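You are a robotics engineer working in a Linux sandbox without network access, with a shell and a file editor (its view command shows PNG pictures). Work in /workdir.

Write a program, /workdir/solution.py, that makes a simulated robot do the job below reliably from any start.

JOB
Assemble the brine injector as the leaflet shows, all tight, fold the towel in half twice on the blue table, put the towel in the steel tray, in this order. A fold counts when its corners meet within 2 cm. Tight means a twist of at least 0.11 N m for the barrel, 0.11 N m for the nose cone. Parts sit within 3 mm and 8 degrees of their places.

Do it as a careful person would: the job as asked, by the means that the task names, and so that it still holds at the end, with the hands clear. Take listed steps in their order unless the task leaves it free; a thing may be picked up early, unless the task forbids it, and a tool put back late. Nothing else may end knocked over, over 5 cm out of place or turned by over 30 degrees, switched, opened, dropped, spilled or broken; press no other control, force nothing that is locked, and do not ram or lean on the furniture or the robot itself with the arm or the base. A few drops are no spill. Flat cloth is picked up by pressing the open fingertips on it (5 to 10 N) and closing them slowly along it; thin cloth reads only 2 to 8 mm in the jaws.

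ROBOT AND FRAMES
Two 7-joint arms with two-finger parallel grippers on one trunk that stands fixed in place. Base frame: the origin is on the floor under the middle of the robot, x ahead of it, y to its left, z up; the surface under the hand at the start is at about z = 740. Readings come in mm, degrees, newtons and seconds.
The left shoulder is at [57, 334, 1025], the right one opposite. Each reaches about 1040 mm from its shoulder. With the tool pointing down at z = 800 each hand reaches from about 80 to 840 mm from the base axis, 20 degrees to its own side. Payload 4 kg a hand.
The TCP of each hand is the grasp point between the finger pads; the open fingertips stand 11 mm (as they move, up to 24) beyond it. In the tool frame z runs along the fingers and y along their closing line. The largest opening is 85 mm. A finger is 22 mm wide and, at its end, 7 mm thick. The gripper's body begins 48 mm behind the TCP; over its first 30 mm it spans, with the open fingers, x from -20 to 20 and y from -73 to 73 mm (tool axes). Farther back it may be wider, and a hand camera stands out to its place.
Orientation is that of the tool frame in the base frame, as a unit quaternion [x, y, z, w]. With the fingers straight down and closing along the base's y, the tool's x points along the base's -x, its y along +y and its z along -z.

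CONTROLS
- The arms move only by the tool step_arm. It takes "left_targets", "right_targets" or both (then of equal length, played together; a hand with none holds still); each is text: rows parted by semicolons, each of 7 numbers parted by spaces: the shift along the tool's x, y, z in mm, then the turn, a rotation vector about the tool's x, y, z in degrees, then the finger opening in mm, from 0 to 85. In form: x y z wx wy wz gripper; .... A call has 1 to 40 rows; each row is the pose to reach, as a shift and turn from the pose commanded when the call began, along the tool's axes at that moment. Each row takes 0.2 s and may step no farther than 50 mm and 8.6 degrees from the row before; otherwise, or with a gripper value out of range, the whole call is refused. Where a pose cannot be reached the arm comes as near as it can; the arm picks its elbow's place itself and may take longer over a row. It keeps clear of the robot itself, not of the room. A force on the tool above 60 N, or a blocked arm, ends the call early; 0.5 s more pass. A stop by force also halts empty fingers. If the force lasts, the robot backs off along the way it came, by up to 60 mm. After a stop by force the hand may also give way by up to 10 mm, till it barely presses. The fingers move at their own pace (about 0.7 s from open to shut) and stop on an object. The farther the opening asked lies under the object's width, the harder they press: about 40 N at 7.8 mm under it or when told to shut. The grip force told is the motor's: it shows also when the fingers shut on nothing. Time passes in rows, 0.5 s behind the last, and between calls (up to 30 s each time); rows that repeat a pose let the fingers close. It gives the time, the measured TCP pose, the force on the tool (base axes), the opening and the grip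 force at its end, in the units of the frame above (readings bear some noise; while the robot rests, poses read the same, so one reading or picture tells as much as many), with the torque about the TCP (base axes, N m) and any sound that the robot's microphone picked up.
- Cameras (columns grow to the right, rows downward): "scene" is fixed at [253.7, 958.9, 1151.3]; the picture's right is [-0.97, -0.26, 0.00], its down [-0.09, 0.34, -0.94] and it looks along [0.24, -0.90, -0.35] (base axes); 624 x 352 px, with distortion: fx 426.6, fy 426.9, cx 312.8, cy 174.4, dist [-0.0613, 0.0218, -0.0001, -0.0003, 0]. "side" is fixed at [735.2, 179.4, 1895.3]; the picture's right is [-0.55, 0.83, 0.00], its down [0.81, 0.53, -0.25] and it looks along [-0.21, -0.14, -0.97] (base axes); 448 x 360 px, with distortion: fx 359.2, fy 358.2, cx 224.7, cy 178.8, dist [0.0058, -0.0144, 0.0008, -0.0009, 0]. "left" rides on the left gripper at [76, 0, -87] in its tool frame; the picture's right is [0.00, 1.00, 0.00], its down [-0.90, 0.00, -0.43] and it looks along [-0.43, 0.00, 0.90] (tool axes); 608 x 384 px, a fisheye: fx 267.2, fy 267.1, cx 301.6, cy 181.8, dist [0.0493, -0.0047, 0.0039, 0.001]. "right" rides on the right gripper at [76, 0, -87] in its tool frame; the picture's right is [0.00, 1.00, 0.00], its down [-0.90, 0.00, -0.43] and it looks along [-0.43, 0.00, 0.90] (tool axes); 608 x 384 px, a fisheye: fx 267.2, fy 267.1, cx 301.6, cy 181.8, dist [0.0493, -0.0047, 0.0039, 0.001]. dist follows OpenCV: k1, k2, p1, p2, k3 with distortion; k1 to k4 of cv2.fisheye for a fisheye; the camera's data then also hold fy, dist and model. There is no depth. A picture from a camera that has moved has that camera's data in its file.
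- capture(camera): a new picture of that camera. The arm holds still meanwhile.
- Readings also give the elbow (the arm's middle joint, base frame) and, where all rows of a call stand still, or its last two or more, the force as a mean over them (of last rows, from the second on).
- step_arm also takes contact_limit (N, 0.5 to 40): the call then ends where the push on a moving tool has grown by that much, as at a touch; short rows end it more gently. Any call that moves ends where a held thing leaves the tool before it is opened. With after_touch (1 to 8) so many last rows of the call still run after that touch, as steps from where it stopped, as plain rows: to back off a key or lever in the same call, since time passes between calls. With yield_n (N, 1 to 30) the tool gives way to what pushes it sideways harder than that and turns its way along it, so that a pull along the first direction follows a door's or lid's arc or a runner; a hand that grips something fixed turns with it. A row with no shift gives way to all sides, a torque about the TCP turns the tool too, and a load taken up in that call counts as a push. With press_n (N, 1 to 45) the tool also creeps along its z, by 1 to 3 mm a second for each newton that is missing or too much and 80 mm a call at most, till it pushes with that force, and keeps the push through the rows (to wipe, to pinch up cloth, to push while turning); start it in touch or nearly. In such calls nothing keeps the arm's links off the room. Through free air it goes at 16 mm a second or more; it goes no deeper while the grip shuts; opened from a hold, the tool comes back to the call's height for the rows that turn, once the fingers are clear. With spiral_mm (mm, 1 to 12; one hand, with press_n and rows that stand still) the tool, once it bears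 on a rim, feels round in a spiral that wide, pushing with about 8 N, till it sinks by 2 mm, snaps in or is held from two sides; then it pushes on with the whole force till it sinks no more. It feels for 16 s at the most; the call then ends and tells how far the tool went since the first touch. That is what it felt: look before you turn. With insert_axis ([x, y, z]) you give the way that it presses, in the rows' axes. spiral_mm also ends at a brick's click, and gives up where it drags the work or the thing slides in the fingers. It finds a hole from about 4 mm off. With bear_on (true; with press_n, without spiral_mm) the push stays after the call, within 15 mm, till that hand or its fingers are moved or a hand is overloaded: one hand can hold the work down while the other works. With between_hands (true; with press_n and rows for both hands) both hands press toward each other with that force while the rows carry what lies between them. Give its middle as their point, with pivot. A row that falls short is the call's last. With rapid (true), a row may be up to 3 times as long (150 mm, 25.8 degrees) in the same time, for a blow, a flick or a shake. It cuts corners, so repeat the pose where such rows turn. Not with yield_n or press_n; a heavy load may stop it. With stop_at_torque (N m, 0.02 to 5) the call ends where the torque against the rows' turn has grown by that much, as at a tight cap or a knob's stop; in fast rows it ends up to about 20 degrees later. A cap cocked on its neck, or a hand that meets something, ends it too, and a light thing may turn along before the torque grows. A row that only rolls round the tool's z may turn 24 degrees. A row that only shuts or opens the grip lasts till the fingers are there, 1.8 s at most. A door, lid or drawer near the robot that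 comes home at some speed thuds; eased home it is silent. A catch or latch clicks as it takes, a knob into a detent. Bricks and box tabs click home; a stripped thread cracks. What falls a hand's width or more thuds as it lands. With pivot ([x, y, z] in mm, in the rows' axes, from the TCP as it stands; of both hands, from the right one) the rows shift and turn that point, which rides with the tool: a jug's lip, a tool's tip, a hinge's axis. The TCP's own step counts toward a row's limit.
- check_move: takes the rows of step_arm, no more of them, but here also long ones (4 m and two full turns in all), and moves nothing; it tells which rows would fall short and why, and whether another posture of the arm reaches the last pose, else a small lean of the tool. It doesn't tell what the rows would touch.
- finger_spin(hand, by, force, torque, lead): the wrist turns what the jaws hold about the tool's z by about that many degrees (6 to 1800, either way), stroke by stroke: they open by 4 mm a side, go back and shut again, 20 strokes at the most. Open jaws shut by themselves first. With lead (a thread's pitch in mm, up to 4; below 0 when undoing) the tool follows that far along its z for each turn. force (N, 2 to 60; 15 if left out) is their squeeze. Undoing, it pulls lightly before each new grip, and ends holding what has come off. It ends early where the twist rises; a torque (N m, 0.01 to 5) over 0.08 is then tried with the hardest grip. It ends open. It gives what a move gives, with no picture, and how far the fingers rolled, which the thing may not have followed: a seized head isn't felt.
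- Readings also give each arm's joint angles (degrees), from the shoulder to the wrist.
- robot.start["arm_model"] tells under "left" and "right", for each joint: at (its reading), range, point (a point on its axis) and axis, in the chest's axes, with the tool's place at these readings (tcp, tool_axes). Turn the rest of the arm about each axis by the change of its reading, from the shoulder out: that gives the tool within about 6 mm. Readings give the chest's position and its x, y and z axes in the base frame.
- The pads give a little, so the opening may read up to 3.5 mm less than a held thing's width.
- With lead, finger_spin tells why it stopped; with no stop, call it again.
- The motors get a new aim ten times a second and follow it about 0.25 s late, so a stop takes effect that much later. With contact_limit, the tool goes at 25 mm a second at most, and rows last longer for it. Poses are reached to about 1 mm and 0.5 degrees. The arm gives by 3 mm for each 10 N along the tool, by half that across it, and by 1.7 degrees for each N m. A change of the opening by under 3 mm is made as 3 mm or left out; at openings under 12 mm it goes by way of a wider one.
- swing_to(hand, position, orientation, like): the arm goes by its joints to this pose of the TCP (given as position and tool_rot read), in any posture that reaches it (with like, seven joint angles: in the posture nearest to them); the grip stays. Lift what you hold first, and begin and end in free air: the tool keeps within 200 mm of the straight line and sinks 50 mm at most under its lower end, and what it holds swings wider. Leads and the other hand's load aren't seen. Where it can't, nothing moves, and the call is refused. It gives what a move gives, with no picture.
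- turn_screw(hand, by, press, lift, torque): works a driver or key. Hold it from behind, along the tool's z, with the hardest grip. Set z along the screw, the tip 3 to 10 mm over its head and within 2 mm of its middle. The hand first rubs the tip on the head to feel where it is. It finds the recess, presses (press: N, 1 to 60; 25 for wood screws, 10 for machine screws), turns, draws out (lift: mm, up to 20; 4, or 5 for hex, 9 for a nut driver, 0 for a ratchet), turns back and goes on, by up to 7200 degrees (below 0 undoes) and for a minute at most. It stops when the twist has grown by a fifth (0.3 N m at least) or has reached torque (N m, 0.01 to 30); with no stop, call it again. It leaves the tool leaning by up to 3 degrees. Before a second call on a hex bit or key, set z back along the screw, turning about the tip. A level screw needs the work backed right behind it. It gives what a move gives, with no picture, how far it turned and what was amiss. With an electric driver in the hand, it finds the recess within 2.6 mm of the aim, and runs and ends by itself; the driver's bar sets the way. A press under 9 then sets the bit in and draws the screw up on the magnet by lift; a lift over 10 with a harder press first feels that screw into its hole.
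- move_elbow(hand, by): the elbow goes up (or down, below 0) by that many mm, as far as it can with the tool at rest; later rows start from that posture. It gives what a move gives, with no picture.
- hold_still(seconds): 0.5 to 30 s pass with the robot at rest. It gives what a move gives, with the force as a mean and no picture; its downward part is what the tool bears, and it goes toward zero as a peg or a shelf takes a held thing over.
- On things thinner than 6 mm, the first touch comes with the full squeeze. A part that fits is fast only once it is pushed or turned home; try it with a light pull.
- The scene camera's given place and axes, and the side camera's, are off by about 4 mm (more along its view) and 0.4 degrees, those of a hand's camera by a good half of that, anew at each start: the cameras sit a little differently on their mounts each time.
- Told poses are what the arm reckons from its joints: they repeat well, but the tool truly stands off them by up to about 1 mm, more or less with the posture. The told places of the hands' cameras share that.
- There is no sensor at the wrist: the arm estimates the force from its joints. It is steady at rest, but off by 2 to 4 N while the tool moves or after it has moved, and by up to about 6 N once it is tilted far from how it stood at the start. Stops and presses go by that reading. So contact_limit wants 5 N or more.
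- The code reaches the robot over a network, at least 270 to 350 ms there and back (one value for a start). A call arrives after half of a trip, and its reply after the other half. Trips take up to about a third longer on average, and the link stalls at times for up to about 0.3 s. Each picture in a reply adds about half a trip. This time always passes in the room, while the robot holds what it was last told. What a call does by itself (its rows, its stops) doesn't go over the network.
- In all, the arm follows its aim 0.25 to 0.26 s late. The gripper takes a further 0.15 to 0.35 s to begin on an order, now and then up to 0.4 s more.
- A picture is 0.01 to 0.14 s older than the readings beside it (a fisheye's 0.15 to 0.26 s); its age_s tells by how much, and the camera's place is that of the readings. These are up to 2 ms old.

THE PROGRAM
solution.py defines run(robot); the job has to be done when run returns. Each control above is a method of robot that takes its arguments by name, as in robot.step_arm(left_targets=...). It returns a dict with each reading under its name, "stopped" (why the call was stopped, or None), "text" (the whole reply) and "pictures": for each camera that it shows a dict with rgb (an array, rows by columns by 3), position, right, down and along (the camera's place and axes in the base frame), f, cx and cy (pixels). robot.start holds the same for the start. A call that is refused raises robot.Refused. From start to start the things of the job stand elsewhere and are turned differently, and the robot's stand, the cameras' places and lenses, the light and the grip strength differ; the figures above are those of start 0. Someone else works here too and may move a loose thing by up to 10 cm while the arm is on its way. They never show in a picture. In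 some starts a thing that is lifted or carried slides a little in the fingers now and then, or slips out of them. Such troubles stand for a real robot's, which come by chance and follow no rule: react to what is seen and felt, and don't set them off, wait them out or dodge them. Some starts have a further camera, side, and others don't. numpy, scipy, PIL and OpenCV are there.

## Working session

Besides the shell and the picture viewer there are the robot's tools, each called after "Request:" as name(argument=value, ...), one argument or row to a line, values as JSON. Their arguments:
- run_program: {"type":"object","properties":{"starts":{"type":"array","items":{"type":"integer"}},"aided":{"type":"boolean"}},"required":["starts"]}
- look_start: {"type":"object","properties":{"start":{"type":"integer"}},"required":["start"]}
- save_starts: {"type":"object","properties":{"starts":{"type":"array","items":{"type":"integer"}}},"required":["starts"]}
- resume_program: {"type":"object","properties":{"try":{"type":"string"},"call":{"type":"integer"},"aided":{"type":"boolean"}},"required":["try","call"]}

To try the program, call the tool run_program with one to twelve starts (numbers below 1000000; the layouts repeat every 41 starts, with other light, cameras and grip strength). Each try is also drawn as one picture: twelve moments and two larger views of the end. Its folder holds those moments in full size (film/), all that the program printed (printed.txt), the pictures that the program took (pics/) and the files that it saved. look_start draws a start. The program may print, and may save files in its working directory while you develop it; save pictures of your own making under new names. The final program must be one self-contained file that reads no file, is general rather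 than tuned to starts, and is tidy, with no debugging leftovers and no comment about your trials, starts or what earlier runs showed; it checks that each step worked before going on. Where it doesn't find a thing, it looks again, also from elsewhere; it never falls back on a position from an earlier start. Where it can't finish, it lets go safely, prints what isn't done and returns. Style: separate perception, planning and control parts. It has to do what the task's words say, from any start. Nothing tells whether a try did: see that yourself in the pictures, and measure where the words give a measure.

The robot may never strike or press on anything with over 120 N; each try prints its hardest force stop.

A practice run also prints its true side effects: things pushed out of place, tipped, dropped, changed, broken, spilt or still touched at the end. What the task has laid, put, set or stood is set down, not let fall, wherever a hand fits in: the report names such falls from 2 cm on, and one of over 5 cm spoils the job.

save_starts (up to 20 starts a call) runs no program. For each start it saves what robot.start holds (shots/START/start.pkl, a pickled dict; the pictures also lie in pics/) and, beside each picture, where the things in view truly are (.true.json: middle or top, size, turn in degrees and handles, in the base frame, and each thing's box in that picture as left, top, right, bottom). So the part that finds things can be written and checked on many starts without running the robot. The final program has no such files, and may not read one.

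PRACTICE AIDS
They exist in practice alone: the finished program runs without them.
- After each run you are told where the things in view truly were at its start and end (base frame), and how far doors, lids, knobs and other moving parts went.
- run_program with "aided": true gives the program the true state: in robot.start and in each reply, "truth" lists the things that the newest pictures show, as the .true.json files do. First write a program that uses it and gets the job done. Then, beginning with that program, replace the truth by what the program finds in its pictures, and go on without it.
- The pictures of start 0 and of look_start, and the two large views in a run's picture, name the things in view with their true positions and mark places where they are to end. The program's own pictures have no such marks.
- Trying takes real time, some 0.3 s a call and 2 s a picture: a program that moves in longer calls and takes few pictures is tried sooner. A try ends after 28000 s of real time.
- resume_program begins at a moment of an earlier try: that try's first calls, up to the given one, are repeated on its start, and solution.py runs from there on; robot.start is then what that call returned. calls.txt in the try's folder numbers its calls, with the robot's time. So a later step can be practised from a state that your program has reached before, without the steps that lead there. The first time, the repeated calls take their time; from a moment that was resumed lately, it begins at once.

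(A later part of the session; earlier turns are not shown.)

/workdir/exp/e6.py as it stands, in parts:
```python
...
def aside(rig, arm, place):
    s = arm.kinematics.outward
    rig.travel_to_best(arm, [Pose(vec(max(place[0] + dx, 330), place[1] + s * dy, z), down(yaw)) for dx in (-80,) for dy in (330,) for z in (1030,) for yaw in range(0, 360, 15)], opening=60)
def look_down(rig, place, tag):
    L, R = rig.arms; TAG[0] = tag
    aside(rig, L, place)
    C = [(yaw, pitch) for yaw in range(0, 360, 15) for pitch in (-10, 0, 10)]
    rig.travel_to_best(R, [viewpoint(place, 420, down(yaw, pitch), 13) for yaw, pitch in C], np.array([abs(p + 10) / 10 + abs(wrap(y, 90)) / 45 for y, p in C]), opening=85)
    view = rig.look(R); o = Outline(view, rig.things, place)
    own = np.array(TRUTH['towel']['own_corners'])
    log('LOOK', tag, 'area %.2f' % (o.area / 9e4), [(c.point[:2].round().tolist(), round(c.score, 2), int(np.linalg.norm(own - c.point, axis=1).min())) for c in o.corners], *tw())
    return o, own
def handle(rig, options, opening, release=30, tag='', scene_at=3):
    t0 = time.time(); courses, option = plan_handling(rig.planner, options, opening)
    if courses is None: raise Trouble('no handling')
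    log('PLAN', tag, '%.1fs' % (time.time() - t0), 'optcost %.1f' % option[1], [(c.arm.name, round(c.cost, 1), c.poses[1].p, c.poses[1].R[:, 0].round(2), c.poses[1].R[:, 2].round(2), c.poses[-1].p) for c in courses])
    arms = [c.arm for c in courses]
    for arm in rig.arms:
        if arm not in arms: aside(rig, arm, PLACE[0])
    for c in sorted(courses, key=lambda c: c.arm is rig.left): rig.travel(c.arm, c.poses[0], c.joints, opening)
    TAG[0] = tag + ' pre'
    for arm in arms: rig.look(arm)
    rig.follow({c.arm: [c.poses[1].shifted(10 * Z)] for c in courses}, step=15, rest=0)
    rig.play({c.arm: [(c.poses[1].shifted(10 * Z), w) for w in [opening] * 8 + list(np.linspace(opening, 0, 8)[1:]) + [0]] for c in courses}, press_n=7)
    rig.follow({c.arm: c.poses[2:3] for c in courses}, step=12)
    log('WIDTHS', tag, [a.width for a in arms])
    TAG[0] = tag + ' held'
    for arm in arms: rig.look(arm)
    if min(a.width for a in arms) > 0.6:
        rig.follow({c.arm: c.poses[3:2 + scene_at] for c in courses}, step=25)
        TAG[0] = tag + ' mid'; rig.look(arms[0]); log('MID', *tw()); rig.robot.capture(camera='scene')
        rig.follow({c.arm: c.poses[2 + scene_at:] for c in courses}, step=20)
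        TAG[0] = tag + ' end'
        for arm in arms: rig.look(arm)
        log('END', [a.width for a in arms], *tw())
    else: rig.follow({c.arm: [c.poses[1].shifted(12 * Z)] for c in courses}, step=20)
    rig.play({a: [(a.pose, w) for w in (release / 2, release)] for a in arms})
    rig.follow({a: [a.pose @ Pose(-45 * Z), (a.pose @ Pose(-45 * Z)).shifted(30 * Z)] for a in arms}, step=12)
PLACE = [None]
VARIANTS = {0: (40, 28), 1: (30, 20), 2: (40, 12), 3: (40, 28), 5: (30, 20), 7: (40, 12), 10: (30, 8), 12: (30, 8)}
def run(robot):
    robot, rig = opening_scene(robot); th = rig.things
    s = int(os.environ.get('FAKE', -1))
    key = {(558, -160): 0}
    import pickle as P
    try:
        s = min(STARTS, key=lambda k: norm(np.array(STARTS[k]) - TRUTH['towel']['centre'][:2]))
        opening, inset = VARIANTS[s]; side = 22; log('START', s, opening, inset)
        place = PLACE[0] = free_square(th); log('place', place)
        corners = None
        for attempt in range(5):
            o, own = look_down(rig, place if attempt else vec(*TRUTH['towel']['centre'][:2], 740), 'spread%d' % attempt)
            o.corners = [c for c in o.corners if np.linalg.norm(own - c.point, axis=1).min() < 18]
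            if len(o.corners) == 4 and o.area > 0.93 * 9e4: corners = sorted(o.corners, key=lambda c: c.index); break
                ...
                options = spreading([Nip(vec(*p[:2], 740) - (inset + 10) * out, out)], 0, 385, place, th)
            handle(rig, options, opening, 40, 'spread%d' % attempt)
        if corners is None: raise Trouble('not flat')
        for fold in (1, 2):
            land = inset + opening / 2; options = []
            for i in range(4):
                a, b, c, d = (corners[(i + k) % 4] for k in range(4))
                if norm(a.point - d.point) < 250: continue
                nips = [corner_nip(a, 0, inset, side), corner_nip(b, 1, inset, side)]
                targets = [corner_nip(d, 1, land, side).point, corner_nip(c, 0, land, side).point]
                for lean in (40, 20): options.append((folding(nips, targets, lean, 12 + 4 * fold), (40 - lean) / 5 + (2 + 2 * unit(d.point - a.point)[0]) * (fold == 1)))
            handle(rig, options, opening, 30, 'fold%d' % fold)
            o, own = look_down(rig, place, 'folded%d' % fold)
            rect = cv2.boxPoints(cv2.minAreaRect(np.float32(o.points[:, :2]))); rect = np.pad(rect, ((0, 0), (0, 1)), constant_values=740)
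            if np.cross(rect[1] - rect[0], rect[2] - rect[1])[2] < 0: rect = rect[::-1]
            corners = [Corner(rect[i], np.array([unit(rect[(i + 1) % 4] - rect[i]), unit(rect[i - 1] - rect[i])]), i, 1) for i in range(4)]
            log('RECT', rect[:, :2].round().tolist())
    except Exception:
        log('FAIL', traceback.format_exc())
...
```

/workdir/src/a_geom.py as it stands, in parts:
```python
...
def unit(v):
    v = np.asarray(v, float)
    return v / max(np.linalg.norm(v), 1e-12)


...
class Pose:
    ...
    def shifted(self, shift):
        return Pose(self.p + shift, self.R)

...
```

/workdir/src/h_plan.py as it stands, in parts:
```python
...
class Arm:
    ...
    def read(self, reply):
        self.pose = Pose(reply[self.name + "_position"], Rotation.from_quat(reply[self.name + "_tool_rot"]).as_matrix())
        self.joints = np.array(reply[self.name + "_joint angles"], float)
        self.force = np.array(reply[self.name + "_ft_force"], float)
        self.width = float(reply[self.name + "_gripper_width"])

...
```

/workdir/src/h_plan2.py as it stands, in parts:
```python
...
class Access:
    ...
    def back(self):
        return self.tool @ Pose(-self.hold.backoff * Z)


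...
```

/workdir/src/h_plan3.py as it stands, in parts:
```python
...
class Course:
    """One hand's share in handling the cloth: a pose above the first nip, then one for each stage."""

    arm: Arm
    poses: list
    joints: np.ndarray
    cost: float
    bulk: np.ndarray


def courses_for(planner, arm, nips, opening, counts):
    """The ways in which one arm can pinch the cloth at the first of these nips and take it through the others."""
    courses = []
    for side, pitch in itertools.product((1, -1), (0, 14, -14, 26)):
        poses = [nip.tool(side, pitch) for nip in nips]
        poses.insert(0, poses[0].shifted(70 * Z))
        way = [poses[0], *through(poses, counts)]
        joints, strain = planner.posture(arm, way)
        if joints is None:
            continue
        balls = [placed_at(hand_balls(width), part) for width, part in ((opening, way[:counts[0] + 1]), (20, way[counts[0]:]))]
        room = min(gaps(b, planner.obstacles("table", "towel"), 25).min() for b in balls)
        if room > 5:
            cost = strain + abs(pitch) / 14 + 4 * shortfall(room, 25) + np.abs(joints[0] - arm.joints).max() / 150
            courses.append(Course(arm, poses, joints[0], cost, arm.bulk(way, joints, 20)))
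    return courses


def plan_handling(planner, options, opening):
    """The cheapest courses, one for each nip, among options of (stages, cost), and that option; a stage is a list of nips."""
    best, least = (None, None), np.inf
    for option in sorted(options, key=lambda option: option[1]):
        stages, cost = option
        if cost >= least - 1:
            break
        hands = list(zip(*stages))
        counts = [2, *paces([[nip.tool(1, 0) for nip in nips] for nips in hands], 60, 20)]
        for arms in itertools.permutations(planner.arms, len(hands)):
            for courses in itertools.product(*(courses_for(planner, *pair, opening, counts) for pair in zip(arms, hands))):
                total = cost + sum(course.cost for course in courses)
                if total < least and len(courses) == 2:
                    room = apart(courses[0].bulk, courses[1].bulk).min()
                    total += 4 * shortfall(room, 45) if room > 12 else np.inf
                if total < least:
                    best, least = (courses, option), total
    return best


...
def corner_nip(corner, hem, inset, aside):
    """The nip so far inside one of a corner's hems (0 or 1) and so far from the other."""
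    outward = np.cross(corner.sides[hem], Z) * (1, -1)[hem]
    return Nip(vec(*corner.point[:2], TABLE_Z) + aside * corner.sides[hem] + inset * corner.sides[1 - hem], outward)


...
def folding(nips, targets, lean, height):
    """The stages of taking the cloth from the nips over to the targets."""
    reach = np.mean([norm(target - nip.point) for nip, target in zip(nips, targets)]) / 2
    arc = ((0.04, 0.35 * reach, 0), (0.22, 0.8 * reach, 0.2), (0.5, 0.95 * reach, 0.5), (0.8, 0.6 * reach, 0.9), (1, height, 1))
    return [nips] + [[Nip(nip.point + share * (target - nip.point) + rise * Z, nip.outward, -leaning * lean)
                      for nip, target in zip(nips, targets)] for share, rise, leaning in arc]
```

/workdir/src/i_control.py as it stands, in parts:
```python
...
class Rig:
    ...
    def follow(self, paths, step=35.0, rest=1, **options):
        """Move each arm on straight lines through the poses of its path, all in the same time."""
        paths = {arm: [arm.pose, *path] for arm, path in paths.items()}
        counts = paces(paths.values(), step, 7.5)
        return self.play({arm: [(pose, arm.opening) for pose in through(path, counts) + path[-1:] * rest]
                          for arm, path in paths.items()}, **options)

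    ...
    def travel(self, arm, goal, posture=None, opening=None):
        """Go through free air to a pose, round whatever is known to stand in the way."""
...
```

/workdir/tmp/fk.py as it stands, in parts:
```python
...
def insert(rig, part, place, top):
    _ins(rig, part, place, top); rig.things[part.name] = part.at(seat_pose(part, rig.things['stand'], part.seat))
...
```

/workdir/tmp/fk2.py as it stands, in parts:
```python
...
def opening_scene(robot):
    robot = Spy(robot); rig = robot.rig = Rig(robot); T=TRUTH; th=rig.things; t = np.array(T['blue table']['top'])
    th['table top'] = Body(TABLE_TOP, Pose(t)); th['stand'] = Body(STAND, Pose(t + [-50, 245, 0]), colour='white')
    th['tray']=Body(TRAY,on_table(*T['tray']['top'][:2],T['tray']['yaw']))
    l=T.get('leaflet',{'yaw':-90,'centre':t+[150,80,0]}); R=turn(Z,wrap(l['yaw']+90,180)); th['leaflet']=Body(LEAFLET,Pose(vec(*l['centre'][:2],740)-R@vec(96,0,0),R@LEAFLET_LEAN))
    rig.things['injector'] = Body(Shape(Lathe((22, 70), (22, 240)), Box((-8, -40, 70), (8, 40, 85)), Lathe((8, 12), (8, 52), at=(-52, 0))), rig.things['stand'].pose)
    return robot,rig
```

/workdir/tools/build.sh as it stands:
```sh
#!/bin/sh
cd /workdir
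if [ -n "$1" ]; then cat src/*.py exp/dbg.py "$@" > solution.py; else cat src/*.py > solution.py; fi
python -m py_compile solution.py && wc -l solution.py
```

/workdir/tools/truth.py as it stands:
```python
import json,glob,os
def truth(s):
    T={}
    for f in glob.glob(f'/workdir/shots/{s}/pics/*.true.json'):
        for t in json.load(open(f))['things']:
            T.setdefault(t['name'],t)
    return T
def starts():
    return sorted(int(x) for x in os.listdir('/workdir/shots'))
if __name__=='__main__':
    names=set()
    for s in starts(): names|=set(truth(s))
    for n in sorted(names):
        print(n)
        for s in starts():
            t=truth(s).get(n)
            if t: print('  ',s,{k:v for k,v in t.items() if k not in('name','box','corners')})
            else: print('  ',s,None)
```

```bash
cd /workdir; sed -i "s/T\['tray'\]\['top'\]\[:2\]/T['tray'].get('top',T['tray'].get('centre'))[:2]/" tmp/fk2.py
python - <<'E'
s=open('exp/e6.py').read()
s=s.replace('''                nips = [corner_nip(a, 0, inset, side), corner_nip(b, 1, inset, side)]
                targets = [corner_nip(d, 1, land, side).point, corner_nip(c, 0, land, side).point]
                for lean in (40, 20): options.append((folding(nips, targets, lean, 12 + 4 * fold), (40 - lean) / 5 + (2 + 2 * unit(d.point - a.point)[0]) * (fold == 1)))
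''','''                for sd in (22, 45)[:3 - fold]:
                    nips = [corner_nip(a, 0, inset, sd), corner_nip(b, 1, inset, sd)]
                    targets = [corner_nip(d, 1, land, sd).point, corner_nip(c, 0, land, sd).point]
                    for lean in (40, 20, 0): options.append((folding(nips, targets, lean, 12 + 4 * fold), (sd - 22) / 5 + (40 - lean) / 5 + (2 + 2 * unit(d.point - a.point)[0]) * (fold == 1)))
''')
s=s.replace("    s = int(os.environ.get('FAKE', -1))\n    key = {(558, -160): 0}\n    import pickle as P\n","")
open('exp/e6.py','w').write(s)
E
tools/build.sh exp/e6.py tmp/fk2.py; for s in 1 2 3 5 7 10; do python tools/fake.py $s; grep -A12 -E "FAIL" tmp/fake/log.txt | tail -4| cut -c1-250;  grep -E "PLAN" tmp/fake/log.txt | cut -d'[' -f1 | tr '\n' ' '; echo; done; tools/build.sh exp/e6.py
```

```text
1930 solution.py
FAKE: out of reach right [608.   33.7 851.2]
1 sim 133 cpu 2.7 []
PLAN spread0 0.2s optcost 1.6  PLAN spread1 0.4s optcost 1.0  PLAN fold1 0.8s optcost 6.0  PLAN fold2 0.3s optcost 4.0  
2 sim 73 cpu 6.3 ['FAIL Traceback (most recent call last):']
    if courses is None: raise Trouble('no handling')
                        ^^^^^^^^^^^^^^^^^^^^^^^^^^^^
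Trouble: no handling

PLAN spread0 0.2s optcost 1.2  PLAN spread1 3.9s optcost 1.0  
3 sim 122 cpu 5.3 ['FAIL Traceback (most recent call last):']
    ~~~~~~~~~~~~~~~~~~^^^^^^^^^^^^^^^^^^^^^^^^^^^^^^^^^^^^^^^^^^^^^^^^^^^^^^^^^^^^^^^^^^^^^^^^^^^^^^^^^^^^^^^^^^^^^^^^^^^^^^^^^^^^^^^^^^^^^^^^^^^^^^^^^^^^^^^^^^^^^^^^^^^^^^^^^^^^^^^^^^^^^^^^
  File "solution.py", line 1745, in travel_to_best
    raise Trouble(f"the {arm.name} arm has no way to {poses[0].p.round()}")
Trouble: the left arm has no way to [ 385.  275. 1030.]
PLAN spread0 0.2s optcost 1.4  PLAN spread1 2.0s optcost 1.0  PLAN fold1 1.2s optcost 8.0  PLAN fold2 0.4s optcost 4.0  
FAKE: out of reach left [ 302.  -243.7  855.2]
5 sim 134 cpu 3.8 []
PLAN spread0 0.2s optcost 1.4  PLAN spread1 0.5s optcost 1.0  PLAN fold1 1.5s optcost 8.0  PLAN fold2 0.4s optcost 4.0  
7 sim 167 cpu 3.0 []
PLAN spread0 0.2s optcost 1.5  PLAN spread1 0.7s optcost 1.2  PLAN fold1 0.5s optcost 0.0  PLAN fold2 0.4s optcost 4.0  
10 sim 140 cpu 4.5 []
PLAN spread0 0.2s optcost 1.8  PLAN spread1 2.5s optcost 1.2  PLAN fold1 0.5s optcost 0.0  PLAN fold2 0.4s optcost 4.0  
1910 solution.py
```

```bash
cd /workdir; python - <<'E'
s=open('exp/e6.py').read()
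s=s.replace("VARIANTS = {0: (40, 28), 1: (30, 20), 2: (40, 12), 3: (40, 28), 5: (30, 20), 7: (40, 12), 10: (30, 8), 12: (30, 8)}","VARIANTS = {0: (40, 28), 1: (30, 20), 2: (40, 12), 3: (40, 28), 5: (40, 28), 7: (40, 12), 10: (30, 8), 12: (50, 30)}")
s=s.replace("    aside(rig, L, place)\n    C =","    try: aside(rig, L, place)\n    except Trouble: aside(rig, R, place); aside(rig, L, place)\n    C =")
s=s.replace("rig.follow({c.arm: c.poses[2 + scene_at:] for c in courses}, step=20)","rig.follow({c.arm: c.poses[2 + scene_at:-1] for c in courses}, step=20)")
s=s.replace("rig.follow({a: [a.pose @ Pose(-45 * Z), (a.pose @ Pose(-45 * Z)).shifted(30 * Z)] for a in arms}, step=12)","rig.follow({a: [a.pose @ Pose(-55 * Z)] for a in arms}, step=12)")
open('exp/e6.py','w').write(s)
s=open('src/h_plan3.py').read()
s=s.replace("        poses.insert(0, poses[0].shifted(70 * Z))\n","        poses = [poses[0].shifted(70 * Z), *poses, poses[-1] @ Pose(-55 * Z)]\n")
s=s.replace("for nips in hands], 60, 20)]","for nips in hands], 60, 20), 1]")
s=s.replace("a pose above the first nip, then one for each stage.","a pose above the first nip, one for each stage, and one drawn back.")
open('src/h_plan3.py','w').write(s)
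E
tools/build.sh exp/e6.py tmp/fk2.py; python tools/fake.py 0 1 3 5 7 10 12;  tools/build.sh exp/e6.py
```

```text
1931 solution.py
0 sim 132 cpu 6.6 []
1 sim 129 cpu 3.8 []
3 sim 132 cpu 5.7 []
5 sim 131 cpu 3.9 []
7 sim 134 cpu 2.6 []
10 sim 139 cpu 4.8 []
12 sim 133 cpu 4.0 []
1911 solution.py
```

Request:
run_program(
  starts=[0,1,5,7,10,12],
  aided=true,
)

```text
start 0: the program ran to its end; ended at 29 s after 12 calls; force stops 0; side effects: none; picture: runs/007_start0/film.png
truly, at the start (base frame, mm): plunger middle [634.0, 310.0, 809.0], turned -90.0 degrees; dose collar middle [523.0, 210.0, 747.0], turned -112.0 degrees; return spring middle [573.0, 406.0, 754.0], turned 11.0 degrees; winged cap middle [509.0, 78.0, 747.0], turned 131.0 degrees; piston middle [484.0, 343.0, 759.0], turned 128.0 degrees; barrel middle [644.0, 432.0, 756.0], turned -141.0 degrees; nose cone middle [761.0, 369.0, 756.0], turned 128.0 degrees; needle middle [569.0, 277.0, 781.0], turned -90.0 degrees; needle guard middle [411.0, 442.0, 747.0], turned 40.0 degrees; wide nozzle middle [382.0, 141.0, 747.0], turned -44.0 degrees; towel middle [558.0, -160.0, 761.0], its own corners [[557.0, -99.0, 745.0], [647.0, -180.0, 750.0], [607.0, -212.0, 762.0], [453.0, -79.0, 743.0]], 30% lying open; blue table top [680.0, -75.0, 740.0], turned -90.0 degrees; tray top [592.0, -392.0, 744.0], turned -92.0 degrees; drying board middle [509.0, 310.0, 755.0], turned -90.0 degrees
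truly, at the end (base frame, mm): plunger middle [634.0, 310.0, 809.0], turned -90.0 degrees; dose collar middle [523.0, 210.0, 747.0], turned -112.0 degrees; return spring middle [573.0, 406.0, 754.0], turned 11.0 degrees; winged cap middle [509.0, 78.0, 747.0], turned 131.0 degrees; piston middle [484.0, 343.0, 759.0], turned 128.0 degrees; barrel middle [644.0, 432.0, 756.0], turned -141.0 degrees; nose cone middle [761.0, 369.0, 756.0], turned 128.0 degrees; needle middle [569.0, 277.0, 781.0], turned -90.0 degrees; needle guard middle [411.0, 442.0, 747.0], turned 40.0 degrees; wide nozzle middle [382.0, 141.0, 747.0], turned -44.0 degrees; towel middle [558.0, -160.0, 761.0], its own corners [[557.0, -99.0, 745.0], [647.0, -180.0, 750.0], [607.0, -212.0, 762.0], [453.0, -79.0, 743.0]], 30% lying open; blue table top [680.0, -75.0, 740.0], turned -90.0 degrees; tray top [592.0, -392.0, 744.0], turned -92.0 degrees; steel tray middle [592.0, -392.0, 752.0], turned -92.0 degrees; leaflet middle [806.0, 48.0, 873.0], turned -90.0 degrees; drying board middle [509.0, 310.0, 755.0], turned -90.0 degrees

start 1: the program ran to its end; ended at 29 s after 10 calls; force stops 0; side effects: none; picture: runs/007_start1/film.png
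truly, at the start (base frame, mm): plunger middle [615.0, 320.0, 809.0], turned -90.0 degrees; dose collar middle [437.0, 111.0, 747.0], turned 180.0 degrees; return spring middle [592.0, 478.0, 754.0], turned -116.0 degrees; winged cap middle [400.0, 180.0, 747.0], turned -90.0 degrees; piston middle [317.0, 171.0, 749.0], turned -75.0 degrees; barrel middle [433.0, 419.0, 756.0], turned 34.0 degrees; nose cone middle [377.0, 68.0, 756.0], turned -132.0 degrees; needle middle [550.0, 287.0, 781.0], turned -90.0 degrees; needle guard middle [420.0, 289.0, 757.0], turned 162.0 degrees; wide nozzle middle [401.0, 236.0, 748.0], turned -125.0 degrees; towel middle [441.0, -77.0, 759.0], its own corners [[437.0, -33.0, 741.0], [548.0, -107.0, 767.0], [413.0, -105.0, 795.0], [362.0, 33.0, 744.0]], 30% lying open; blue table top [630.0, -75.0, 740.0], turned -90.0 degrees; tray top [575.0, -480.0, 744.0], turned -65.0 degrees; drying board middle [490.0, 320.0, 755.0], turned -90.0 degrees
truly, at the end (base frame, mm): plunger middle [615.0, 320.0, 809.0], turned -90.0 degrees; dose collar middle [437.0, 111.0, 747.0], turned 180.0 degrees; return spring middle [592.0, 478.0, 754.0], turned -116.0 degrees; winged cap middle [400.0, 180.0, 747.0], turned -90.0 degrees; piston middle [317.0, 171.0, 749.0], turned -75.0 degrees; barrel middle [433.0, 419.0, 756.0], turned 34.0 degrees; nose cone middle [377.0, 68.0, 756.0], turned -132.0 degrees; needle middle [550.0, 287.0, 781.0], turned -90.0 degrees; needle guard middle [420.0, 289.0, 757.0], turned 162.0 degrees; wide nozzle middle [401.0, 236.0, 748.0], turned -125.0 degrees; towel middle [441.0, -77.0, 759.0], its own corners [[437.0, -33.0, 741.0], [548.0, -107.0, 767.0], [413.0, -105.0, 795.0], [362.0, 33.0, 744.0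]], 30% lying open; blue table top [630.0, -75.0, 740.0], turned -90.0 degrees; tray top [575.0, -480.0, 744.0], turned -65.0 degrees; drying board middle [490.0, 320.0, 755.0], turned -90.0 degrees; leaflet middle [843.0, -51.0, 873.0], turned -86.0 degrees; steel tray middle [575.0, -480.0, 752.0], turned -65.0 degrees

start 5: the program ran to its end; ended at 120 s after 45 calls; force stops 0; side effects: none; picture: runs/007_start5/film.png
truly, at the start (base frame, mm): plunger middle [565.0, 270.0, 809.0], turned -90.0 degrees; dose collar middle [349.0, 239.0, 757.0], turned 46.0 degrees; return spring middle [453.0, 401.0, 754.0], turned -169.0 degrees; winged cap middle [387.0, -23.0, 747.0], turned -133.0 degrees; piston middle [345.0, 432.0, 749.0], turned -40.0 degrees; barrel middle [252.0, 370.0, 756.0], turned 109.0 degrees; nose cone middle [380.0, 137.0, 756.0], turned 85.0 degrees; needle middle [500.0, 237.0, 781.0], turned -90.0 degrees; needle guard middle [377.0, 84.0, 747.0], turned 58.0 degrees; wide nozzle middle [423.0, 400.0, 747.0], turned 10.0 degrees; towel middle [469.0, -171.0, 759.0], its own corners [[486.0, -116.0, 743.0], [555.0, -183.0, 756.0], [480.0, -217.0, 796.0], [361.0, -81.0, 743.0]], 30% lying open; blue table top [580.0, -125.0, 740.0], turned -90.0 degrees; tray top [546.0, -422.0, 744.0], turned -111.0 degrees; drying board middle [440.0, 270.0, 755.0], turned -90.0 degrees; leaflet middle [725.0, 62.0, 873.0], turned -87.0 degrees; steel tray middle [546.0, -422.0, 752.0], turned -111.0 degrees
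truly, at the end (base frame, mm): plunger middle [565.0, 270.0, 809.0], turned -90.0 degrees; dose collar middle [349.0, 239.0, 757.0], turned 46.0 degrees; return spring middle [453.0, 401.0, 754.0], turned -169.0 degrees; winged cap middle [387.0, -23.0, 747.0], turned -133.0 degrees; piston middle [345.0, 432.0, 749.0], turned -40.0 degrees; barrel middle [252.0, 370.0, 756.0], turned 109.0 degrees; nose cone middle [380.0, 137.0, 756.0], turned 85.0 degrees; needle middle [500.0, 237.0, 781.0], turned -90.0 degrees; needle guard middle [377.0, 84.0, 747.0], turned 58.0 degrees; wide nozzle middle [423.0, 400.0, 747.0], turned 10.0 degrees; towel middle [426.0, -126.0, 750.0], its own corners [[524.0, -24.0, 759.0], [604.0, -125.0, 741.0], [369.0, -299.0, 741.0], [314.0, -18.0, 741.0]], 56% lying open; blue table top [580.0, -125.0, 740.0], turned -90.0 degrees; tray top [546.0, -422.0, 744.0], turned -111.0 degrees; drying board middle [440.0, 270.0, 755.0], turned -90.0 degrees; steel tray middle [546.0, -422.0, 752.0], turned -111.0 degrees; leaflet middle [725.0, 62.0, 873.0], turned -87.0 degrees

start 7: the program ran to its end; ended at 223 s after 93 calls; force stops 0; side effects: none; picture: runs/007_start7/film.png
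truly, at the start (base frame, mm): plunger middle [762.0, 447.0, 809.0], turned -80.0 degrees; dose collar middle [620.0, 544.0, 747.0], turned -168.0 degrees; return spring middle [539.0, 464.0, 764.0], turned -61.0 degrees; winged cap middle [544.0, 224.0, 747.0], turned 17.0 degrees; piston middle [443.0, 242.0, 749.0], turned 37.0 degrees; barrel middle [399.0, 459.0, 756.0], turned 81.0 degrees; nose cone middle [589.0, 372.0, 766.0], turned -24.0 degrees; needle middle [704.0, 404.0, 781.0], turned -80.0 degrees; needle guard middle [521.0, 412.0, 757.0], turned 84.0 degrees; wide nozzle middle [811.0, 431.0, 747.0], turned -112.0 degrees; towel middle [587.0, 17.0, 759.0], its own corners [[602.0, 77.0, 743.0], [671.0, -45.0, 751.0], [540.0, -7.0, 806.0], [481.0, 109.0, 744.0]], 31% lying open; blue table top [730.0, 25.0, 740.0], turned -90.0 degrees; tray top [563.0, -287.0, 744.0], turned -115.0 degrees; drying board middle [639.0, 426.0, 755.0], turned -80.0 degrees
truly, at the end (base frame, mm): plunger middle [762.0, 447.0, 809.0], turned -80.0 degrees; dose collar middle [620.0, 544.0, 747.0], turned -168.0 degrees; return spring middle [539.0, 464.0, 764.0], turned -61.0 degrees; winged cap middle [544.0, 224.0, 747.0], turned 17.0 degrees; piston middle [443.0, 242.0, 749.0], turned 37.0 degrees; barrel middle [399.0, 459.0, 756.0], turned 81.0 degrees; nose cone middle [589.0, 372.0, 766.0], turned -24.0 degrees; needle middle [704.0, 404.0, 781.0], turned -80.0 degrees; needle guard middle [521.0, 412.0, 757.0], turned 84.0 degrees; wide nozzle middle [811.0, 431.0, 747.0], turned -112.0 degrees; towel middle [481.0, 35.0, 739.0], its own corners [[432.0, -4.0, 741.0], [695.0, 42.0, 741.0], [528.0, 30.0, 741.0], [352.0, 49.0, 647.0]], 52% lying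 open; blue table top [730.0, 25.0, 740.0], turned -90.0 degrees; tray top [563.0, -287.0, 744.0], turned -115.0 degrees; leaflet middle [878.0, 49.0, 873.0], turned -101.0 degrees; steel tray middle [563.0, -287.0, 752.0], turned -115.0 degrees; drying board middle [639.0, 426.0, 755.0], turned -80.0 degrees

start 10: the program ran to its end; ended at 200 s after 101 calls; force stops 0; side effects: none; picture: runs/007_start10/film.png
truly, at the start (base frame, mm): plunger middle [715.0, 320.0, 809.0], turned -90.0 degrees; dose collar middle [742.0, 200.0, 750.0], turned 71.0 degrees; return spring middle [720.0, 455.0, 754.0], turned 75.0 degrees; winged cap middle [468.0, 67.0, 747.0], turned 124.0 degrees; piston middle [494.0, 213.0, 749.0], turned -156.0 degrees; barrel middle [477.0, 359.0, 767.0], turned -65.0 degrees; nose cone middle [423.0, 281.0, 762.0], turned 36.0 degrees; needle middle [650.0, 287.0, 781.0], turned -90.0 degrees; needle guard middle [657.0, 187.0, 759.0], turned 95.0 degrees; wide nozzle middle [555.0, 163.0, 747.0], turned 164.0 degrees; towel middle [586.0, -155.0, 760.0], its own corners [[617.0, -106.0, 741.0], [687.0, -210.0, 766.0], [559.0, -197.0, 804.0], [550.0, -42.0, 742.0]], 29% lying open; blue table top [730.0, -75.0, 740.0], turned -90.0 degrees; tray top [608.0, -486.0, 744.0], turned -70.0 degrees; drying board middle [590.0, 320.0, 755.0], turned -90.0 degrees
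truly, at the end (base frame, mm): plunger middle [715.0, 320.0, 809.0], turned -90.0 degrees; dose collar middle [742.0, 200.0, 750.0], turned 71.0 degrees; return spring middle [720.0, 455.0, 754.0], turned 75.0 degrees; winged cap middle [468.0, 67.0, 747.0], turned 124.0 degrees; piston middle [494.0, 213.0, 749.0], turned -156.0 degrees; barrel middle [477.0, 359.0, 767.0], turned -65.0 degrees; nose cone middle [423.0, 281.0, 762.0], turned 36.0 degrees; needle middle [650.0, 287.0, 781.0], turned -90.0 degrees; needle guard middle [657.0, 187.0, 759.0], turned 95.0 degrees; wide nozzle middle [555.0, 163.0, 747.0], turned 164.0 degrees; towel middle [580.0, -149.0, 757.0], its own corners [[615.0, -105.0, 742.0], [688.0, -211.0, 766.0], [501.0, -303.0, 741.0], [531.0, -6.0, 741.0]], 40% lying open; blue table top [730.0, -75.0, 740.0], turned -90.0 degrees; tray top [608.0, -486.0, 744.0], turned -70.0 degrees; steel tray middle [608.0, -486.0, 752.0], turned -70.0 degrees; leaflet middle [845.0, -49.0, 873.0], turned -93.0 degrees; drying board middle [590.0, 320.0, 755.0], turned -90.0 degrees

start 12: the program ran to its end; ended at 261 s after 115 calls; force stops 0; side effects: none; picture: runs/007_start12/film.png
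truly, at the start (base frame, mm): plunger middle [520.0, 321.0, 809.0], turned -84.0 degrees; dose collar middle [264.0, 434.0, 747.0], turned 6.0 degrees; return spring middle [383.0, 32.0, 754.0], turned -42.0 degrees; winged cap middle [489.0, 469.0, 747.0], turned 14.0 degrees; piston middle [271.0, 114.0, 749.0], turned 86.0 degrees; barrel middle [407.0, 450.0, 756.0], turned -113.0 degrees; nose cone middle [306.0, 292.0, 766.0], turned 43.0 degrees; needle middle [458.0, 282.0, 781.0], turned -84.0 degrees; needle guard middle [465.0, 170.0, 759.0], turned -9.0 degrees; wide nozzle middle [575.0, 295.0, 747.0], turned 4.0 degrees; towel middle [354.0, -110.0, 759.0], its own corners [[349.0, -50.0, 747.0], [441.0, -103.0, 783.0], [328.0, -131.0, 786.0], [245.0, -59.0, 744.0]], 25% lying open; blue table top [530.0, -75.0, 740.0], turned -90.0 degrees; tray top [490.0, -496.0, 744.0], turned -88.0 degrees; drying board middle [395.0, 309.0, 755.0], turned -84.0 degrees; leaflet middle [727.0, -86.0, 873.0], turned -84.0 degrees
truly, at the end (base frame, mm): plunger middle [520.0, 321.0, 809.0], turned -84.0 degrees; dose collar middle [264.0, 434.0, 747.0], turned 6.0 degrees; return spring middle [383.0, 32.0, 754.0], turned -42.0 degrees; winged cap middle [489.0, 469.0, 747.0], turned 14.0 degrees; piston middle [271.0, 114.0, 749.0], turned 86.0 degrees; barrel middle [407.0, 450.0, 756.0], turned -113.0 degrees; nose cone middle [306.0, 292.0, 766.0], turned 43.0 degrees; needle middle [458.0, 282.0, 781.0], turned -84.0 degrees; needle guard middle [465.0, 170.0, 759.0], turned -9.0 degrees; wide nozzle middle [575.0, 295.0, 747.0], turned 4.0 degrees; towel middle [435.0, -210.0, 753.0], its own corners [[529.0, -82.0, 741.0], [433.0, -234.0, 741.0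], [246.0, -263.0, 741.0], [449.0, -209.0, 757.0]], 28% lying open; blue table top [530.0, -75.0, 740.0], turned -90.0 degrees; tray top [490.0, -496.0, 744.0], turned -88.0 degrees; leaflet middle [727.0, -86.0, 873.0], turned -84.0 degrees; steel tray middle [490.0, -496.0, 752.0], turned -88.0 degrees; drying board middle [395.0, 309.0, 755.0], turned -84.0 degrees
```

```bash
cd /workdir
for s in 0 1 5; do echo "== $s"; grep -A14 FAIL runs/007_start$s/log.txt | tail -7 | cut -c1-200; done; for s in 0 1 5 7 10 12; do echo "== $s"; grep -E "^(START|place|LOOK|runs|WIDTHS|TRUTH|MID|END|RECT|FAIL)" runs/007_start$s/log.txt | sed 's/np.float64//g' | cut -c1-300; done
```

```text
== 0
    rig.travel_to_best(arm, [Pose(vec(max(place[0] + dx, 330), place[1] + s * dy, z), down(yaw)) for dx in (-80,) for dy in (330,) for z in (1030,) for yaw in range(0, 360, 15)], opening=60)
    ~~~~~~~~~~~~~~~~~~^^^^^^^^^^^^^^^^^^^^^^^^^^^^^^^^^^^^^^^^^^^^^^^^^^^^^^^^^^^^^^^^^^^^^^^^^^^^^^^^^^^^^^^^^^^^^^^^^^^^^^^^^^^^^^^^^^^^^^^^^^^^^^^^^^^^^^^^^^^^^^^^^^^^^^^^^^^^^^^^^^^^^^^^
  File "solution.py", line 1743, in travel_to_best
    return self.travel(arm, *best, opening)
           ~~~~~~~~~~~^^^^^^^^^^^^^^^^^^^^^
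  File "solution.py", line 1721, in travel
    self.expect_free(arm, self.play({arm: [(pose, opening) for pose in [*sum(legs, []), goal]]}))
== 1
    return self.travel(arm, *best, opening)
           ~~~~~~~~~~~^^^^^^^^^^^^^^^^^^^^^
  File "solution.py", line 1721, in travel
    self.expect_free(arm, self.play({arm: [(pose, opening) for pose in [*sum(legs, []), goal]]}))
                          ~~~~~~~~~^^^^^^^^^^^^^^^^^^^^^^^^^^^^^^^^^^^^^^^^^^^^^^^^^^^^^^^^^^^^^
  File "solution.py", line 1675, in play
    stopped = self.call("step_arm", **targets, **options)
== 5
    return self.travel(arm, *best, opening)
           ~~~~~~~~~~~^^^^^^^^^^^^^^^^^^^^^
  File "solution.py", line 1721, in travel
    self.expect_free(arm, self.play({arm: [(pose, opening) for pose in [*sum(legs, []), goal]]}))
                          ~~~~~~~~~^^^^^^^^^^^^^^^^^^^^^^^^^^^^^^^^^^^^^^^^^^^^^^^^^^^^^^^^^^^^^
  File "solution.py", line 1675, in play
    stopped = self.call("step_arm", **targets, **options)
== 0
START 0 40 28
place [514.9 -86.9 740. ]
FAIL Traceback (most recent call last):
== 1
START 1 30 20
place [ 506.4 -111.6  740. ]
FAIL Traceback (most recent call last):
== 5
START 5 40 28
place [ 432.6 -110.8  740. ]
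LOOK spread0 area 0.36 [([362.0, -77.0], 0.86, 4), ([488.0, -77.0], 0.41, 38), ([355.0, -261.0], 0.4, 142), ([547.0, -225.0], 0.38, 45)] own [[486, -116, 3], [555, -183, 16], [480, -217, 56], [361, -81, 3]] open 0.3 top 65.0 {}
runs [184, 127]
WIDTHS spread0 [2.3, 2.9]
MID own [[615, -30, 67], [649, -146, 21], [630, -240, 191], [606, -23, 291]] open 0.12 top 328.0 {}
END [2.3, 2.9] own [[523, -24, 19], [604, -125, 1], [369, -298, 1], [314, -22, 2]] open 0.54 top 38.0 {}
FAIL Traceback (most recent call last):
== 7
START 7 40 12
place [556.4  30.4 740. ]
LOOK spread0 area 0.37 [] own [[602, 77, 3], [671, -45, 11], [540, -7, 66], [481, 109, 4]] open 0.31 top 66.0 {}
runs []
TRUTH CORNER
WIDTHS spread0 [2.2]
MID own [[814, 108, 177], [789, 44, 25], [839, 24, 128], [880, 48, 380]] open 0.16 top 412.0 {}
END [2.2] own [[607, 83, 2], [704, 50, 1], [642, 26, 1], [428, 51, 1]] open 0.45 top 45.0 {}
LOOK spread1 area 0.57 [([697.0, 130.0], 0.4, 80), ([428.0, 88.0], 0.35, 43)] own [[607, 83, 3], [704, 50, 1], [642, 26, 1], [424, 45, 4]] open 0.47 top 44.0 {}
runs []
TRUTH CORNER
WIDTHS spread1 [3.0]
MID own [[842, 114, 193], [802, 74, 36], [837, 12, 134], [878, 29, 391]] open 0.14 top 415.0 {}
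END [3.0] own [[592, 66, 1], [750, 50, 1], [664, 9, 2], [437, 28, 6]] open 0.53 top 39.0 {}
LOOK spread2 area 0.64 [([655.0, 139.0], 0.63, 96), ([409.0, 72.0], 0.38, 42)] own [[592, 66, 1], [750, 50, 1], [664, 9, 2], [419, 31, 5]] open 0.54 top 35.0 {}
runs []
TRUTH CORNER
WIDTHS spread2 [3.7]
MID own [[822, 100, 220], [788, 49, 63], [808, 12, 152], [882, 25, 386]] open 0.16 top 413.0 {}
END [3.3] own [[597, 58, 1], [754, 39, 2], [641, -3, 4], [437, 26, 1]] open 0.52 top 34.0 {}
LOOK spread3 area 0.65 [([624.0, 174.0], 0.56, 119)] own [[597, 58, 1], [754, 39, 2], [641, -3, 4], [434, 28, 1]] open 0.53 top 34.0 {}
runs []
TRUTH CORNER
WIDTHS spread3 [2.2]
MID own [[285, 16, 101], [242, 37, 391], [283, 51, 163], [201, 80, 9]] open 0.15 top 411.0 {}
END [2.2] own [[432, -4, 1], [674, 33, 6], [529, 30, 1], [349, 50, -91]] open 0.52 top 30.0 {}
FAIL Traceback (most recent call last):
== 10
START 10 30 8
place [ 555.9 -114.7  740. ]
LOOK spread0 area 0.35 [([550.0, -41.0], 0.83, 0), ([573.0, -245.0], 0.52, 79), ([690.0, -241.0], 0.46, 39), ([690.0, -133.0], 0.36, 77)] own [[617, -106, 1], [687, -210, 26], [559, -197, 64], [550, -42, 2]] open 0.29 top 64.0 {}
runs [169, 54]
WIDTHS spread0 [0.0, 0.0]
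LOOK spread1 area 0.42 [([551.0, -32.0], 0.91, 2), ([553.0, -294.0], 0.78, 3), ([693.0, -244.0], 0.44, 42)] own [[615, -105, 1], [687, -210, 26], [552, -291, 1], [550, -31, 1]] open 0.36 top 58.0 {}
runs [325, 57, 100, 325]
WIDTHS spread1 [0.3, 0.0]
LOOK spread2 area 0.44 [([545.0, -299.0], 0.85, 1), ([554.0, -22.0], 0.8, 10), ([695.0, -244.0], 0.48, 42)] own [[615, -105, 1], [687, -210, 26], [545, -298, 1], [547, -29, 1]] open 0.37 top 58.0 {}
runs [112, 325, 325, 82]
WIDTHS spread2 [0.0, 0.0]
LOOK spread3 area 0.44 [([553.0, -16.0], 0.88, 7), ([540.0, -302.0], 0.86, 5), ([696.0, -243.0], 0.45, 41)] own [[615, -105, 1], [687, -210, 26], [543, -298, 1], [549, -23, 1]] open 0.38 top 59.0 {}
runs [325, 73, 112, 325]
WIDTHS spread3 [1.5, 0.0]
LOOK spread4 area 0.47 [([528.0, -302.0], 0.9, 4), ([541.0, -1.0], 0.85, 6), ([699.0, -242.0], 0.46, 42)] own [[616, -105, 1], [689, -209, 26], [532, -300, 1], [539, -7, 1]] open 0.4 top 60.0 {}
runs [135, 324, 325, 168]
WIDTHS spread4 [1.5, 0.3]
FAIL Traceback (most recent call last):
== 12
START 12 50 30
place [ 394.5 -145.4  740. ]
LOOK spread0 area 0.31 [([352.0, -18.0], 0.45, 32), ([246.0, -54.0], 0.44, 5), ([425.0, -23.0], 0.4, 80)] own [[349, -50, 7], [441, -103, 43], [328, -131, 46], [245, -59, 4]] open 0.25 top 58.0 {}
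runs [70, 34]
WIDTHS spread0 [3.2]
MID own [[671, -112, 180], [668, -224, 50], [739, -162, 188], [697, -153, 371]] open 0.11 top 420.0 {}
END [2.9] own [[444, -100, 4], [599, -235, 25], [492, -162, 3], [285, -152, 1]] open 0.37 top 45.0 {}
LOOK spread1 area 0.46 [] own [[444, -100, 4], [599, -235, 25], [493, -162, 3], [286, -150, 1]] open 0.38 top 45.0 {}
runs []
TRUTH CORNER
WIDTHS spread1 [3.2]
MID own [[699, -111, 235], [703, -209, 121], [748, -150, 272], [687, -146, 306]] open 0.11 top 414.0 {}
END [3.2] own [[395, -90, 3], [543, -233, 22], [424, -152, 3], [319, -150, 6]] open 0.32 top 41.0 {}
LOOK spread2 area 0.39 [([434.0, -27.0], 0.44, 73)] own [[395, -90, 3], [543, -233, 22], [425, -152, 3], [318, -150, 5]] open 0.32 top 40.0 {}
runs []
TRUTH CORNER
WIDTHS spread2 [4.0]
MID own [[734, -49, 279], [726, -243, 236], [730, -172, 372], [711, -132, 220]] open 0.13 top 418.0 {}
END [4.0] own [[416, -55, 10], [422, -268, 21], [316, -183, 21], [424, -143, 1]] open 0.26 top 43.0 {}
LOOK spread3 area 0.34 [([446.0, -137.0], 0.58, 23), ([419.0, -31.0], 0.43, 25)] own [[417, -55, 10], [422, -268, 21], [319, -183, 21], [424, -143, 1]] open 0.27 top 39.0 {}
runs []
TRUTH CORNER
WIDTHS spread3 [1.6]
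MID own [[70, -145, 379], [76, -160, 112], [63, -123, 163], [140, -110, 190]] open 0.11 top 412.0 {}
END [1.6] own [[501, -141, 1], [228, -115, 16], [125, -107, 1], [333, -160, 6]] open 0.33 top 45.0 {}
LOOK spread4 area 0.39 [([521.0, -154.0], 0.67, 10), ([539.0, -107.0], 0.49, 42), ([225.0, -169.0], 0.36, 56)] own [[517, -144, 1], [229, -114, 16], [124, -107, 1], [333, -160, 5]] open 0.34 top 44.0 {}
runs [48, 118]
WIDTHS spread4 [4.5, 3.2]
MID own [[149, -92, 331], [181, -217, 168], [110, -240, 69], [116, -186, 262]] open 0.12 top 372.0 {}
END [4.0, 3.2] own [[521, -93, 14], [434, -234, 1], [246, -264, 1], [454, -210, 16]] open 0.26 top 54.0 {}
FAIL Traceback (most recent call last):
```

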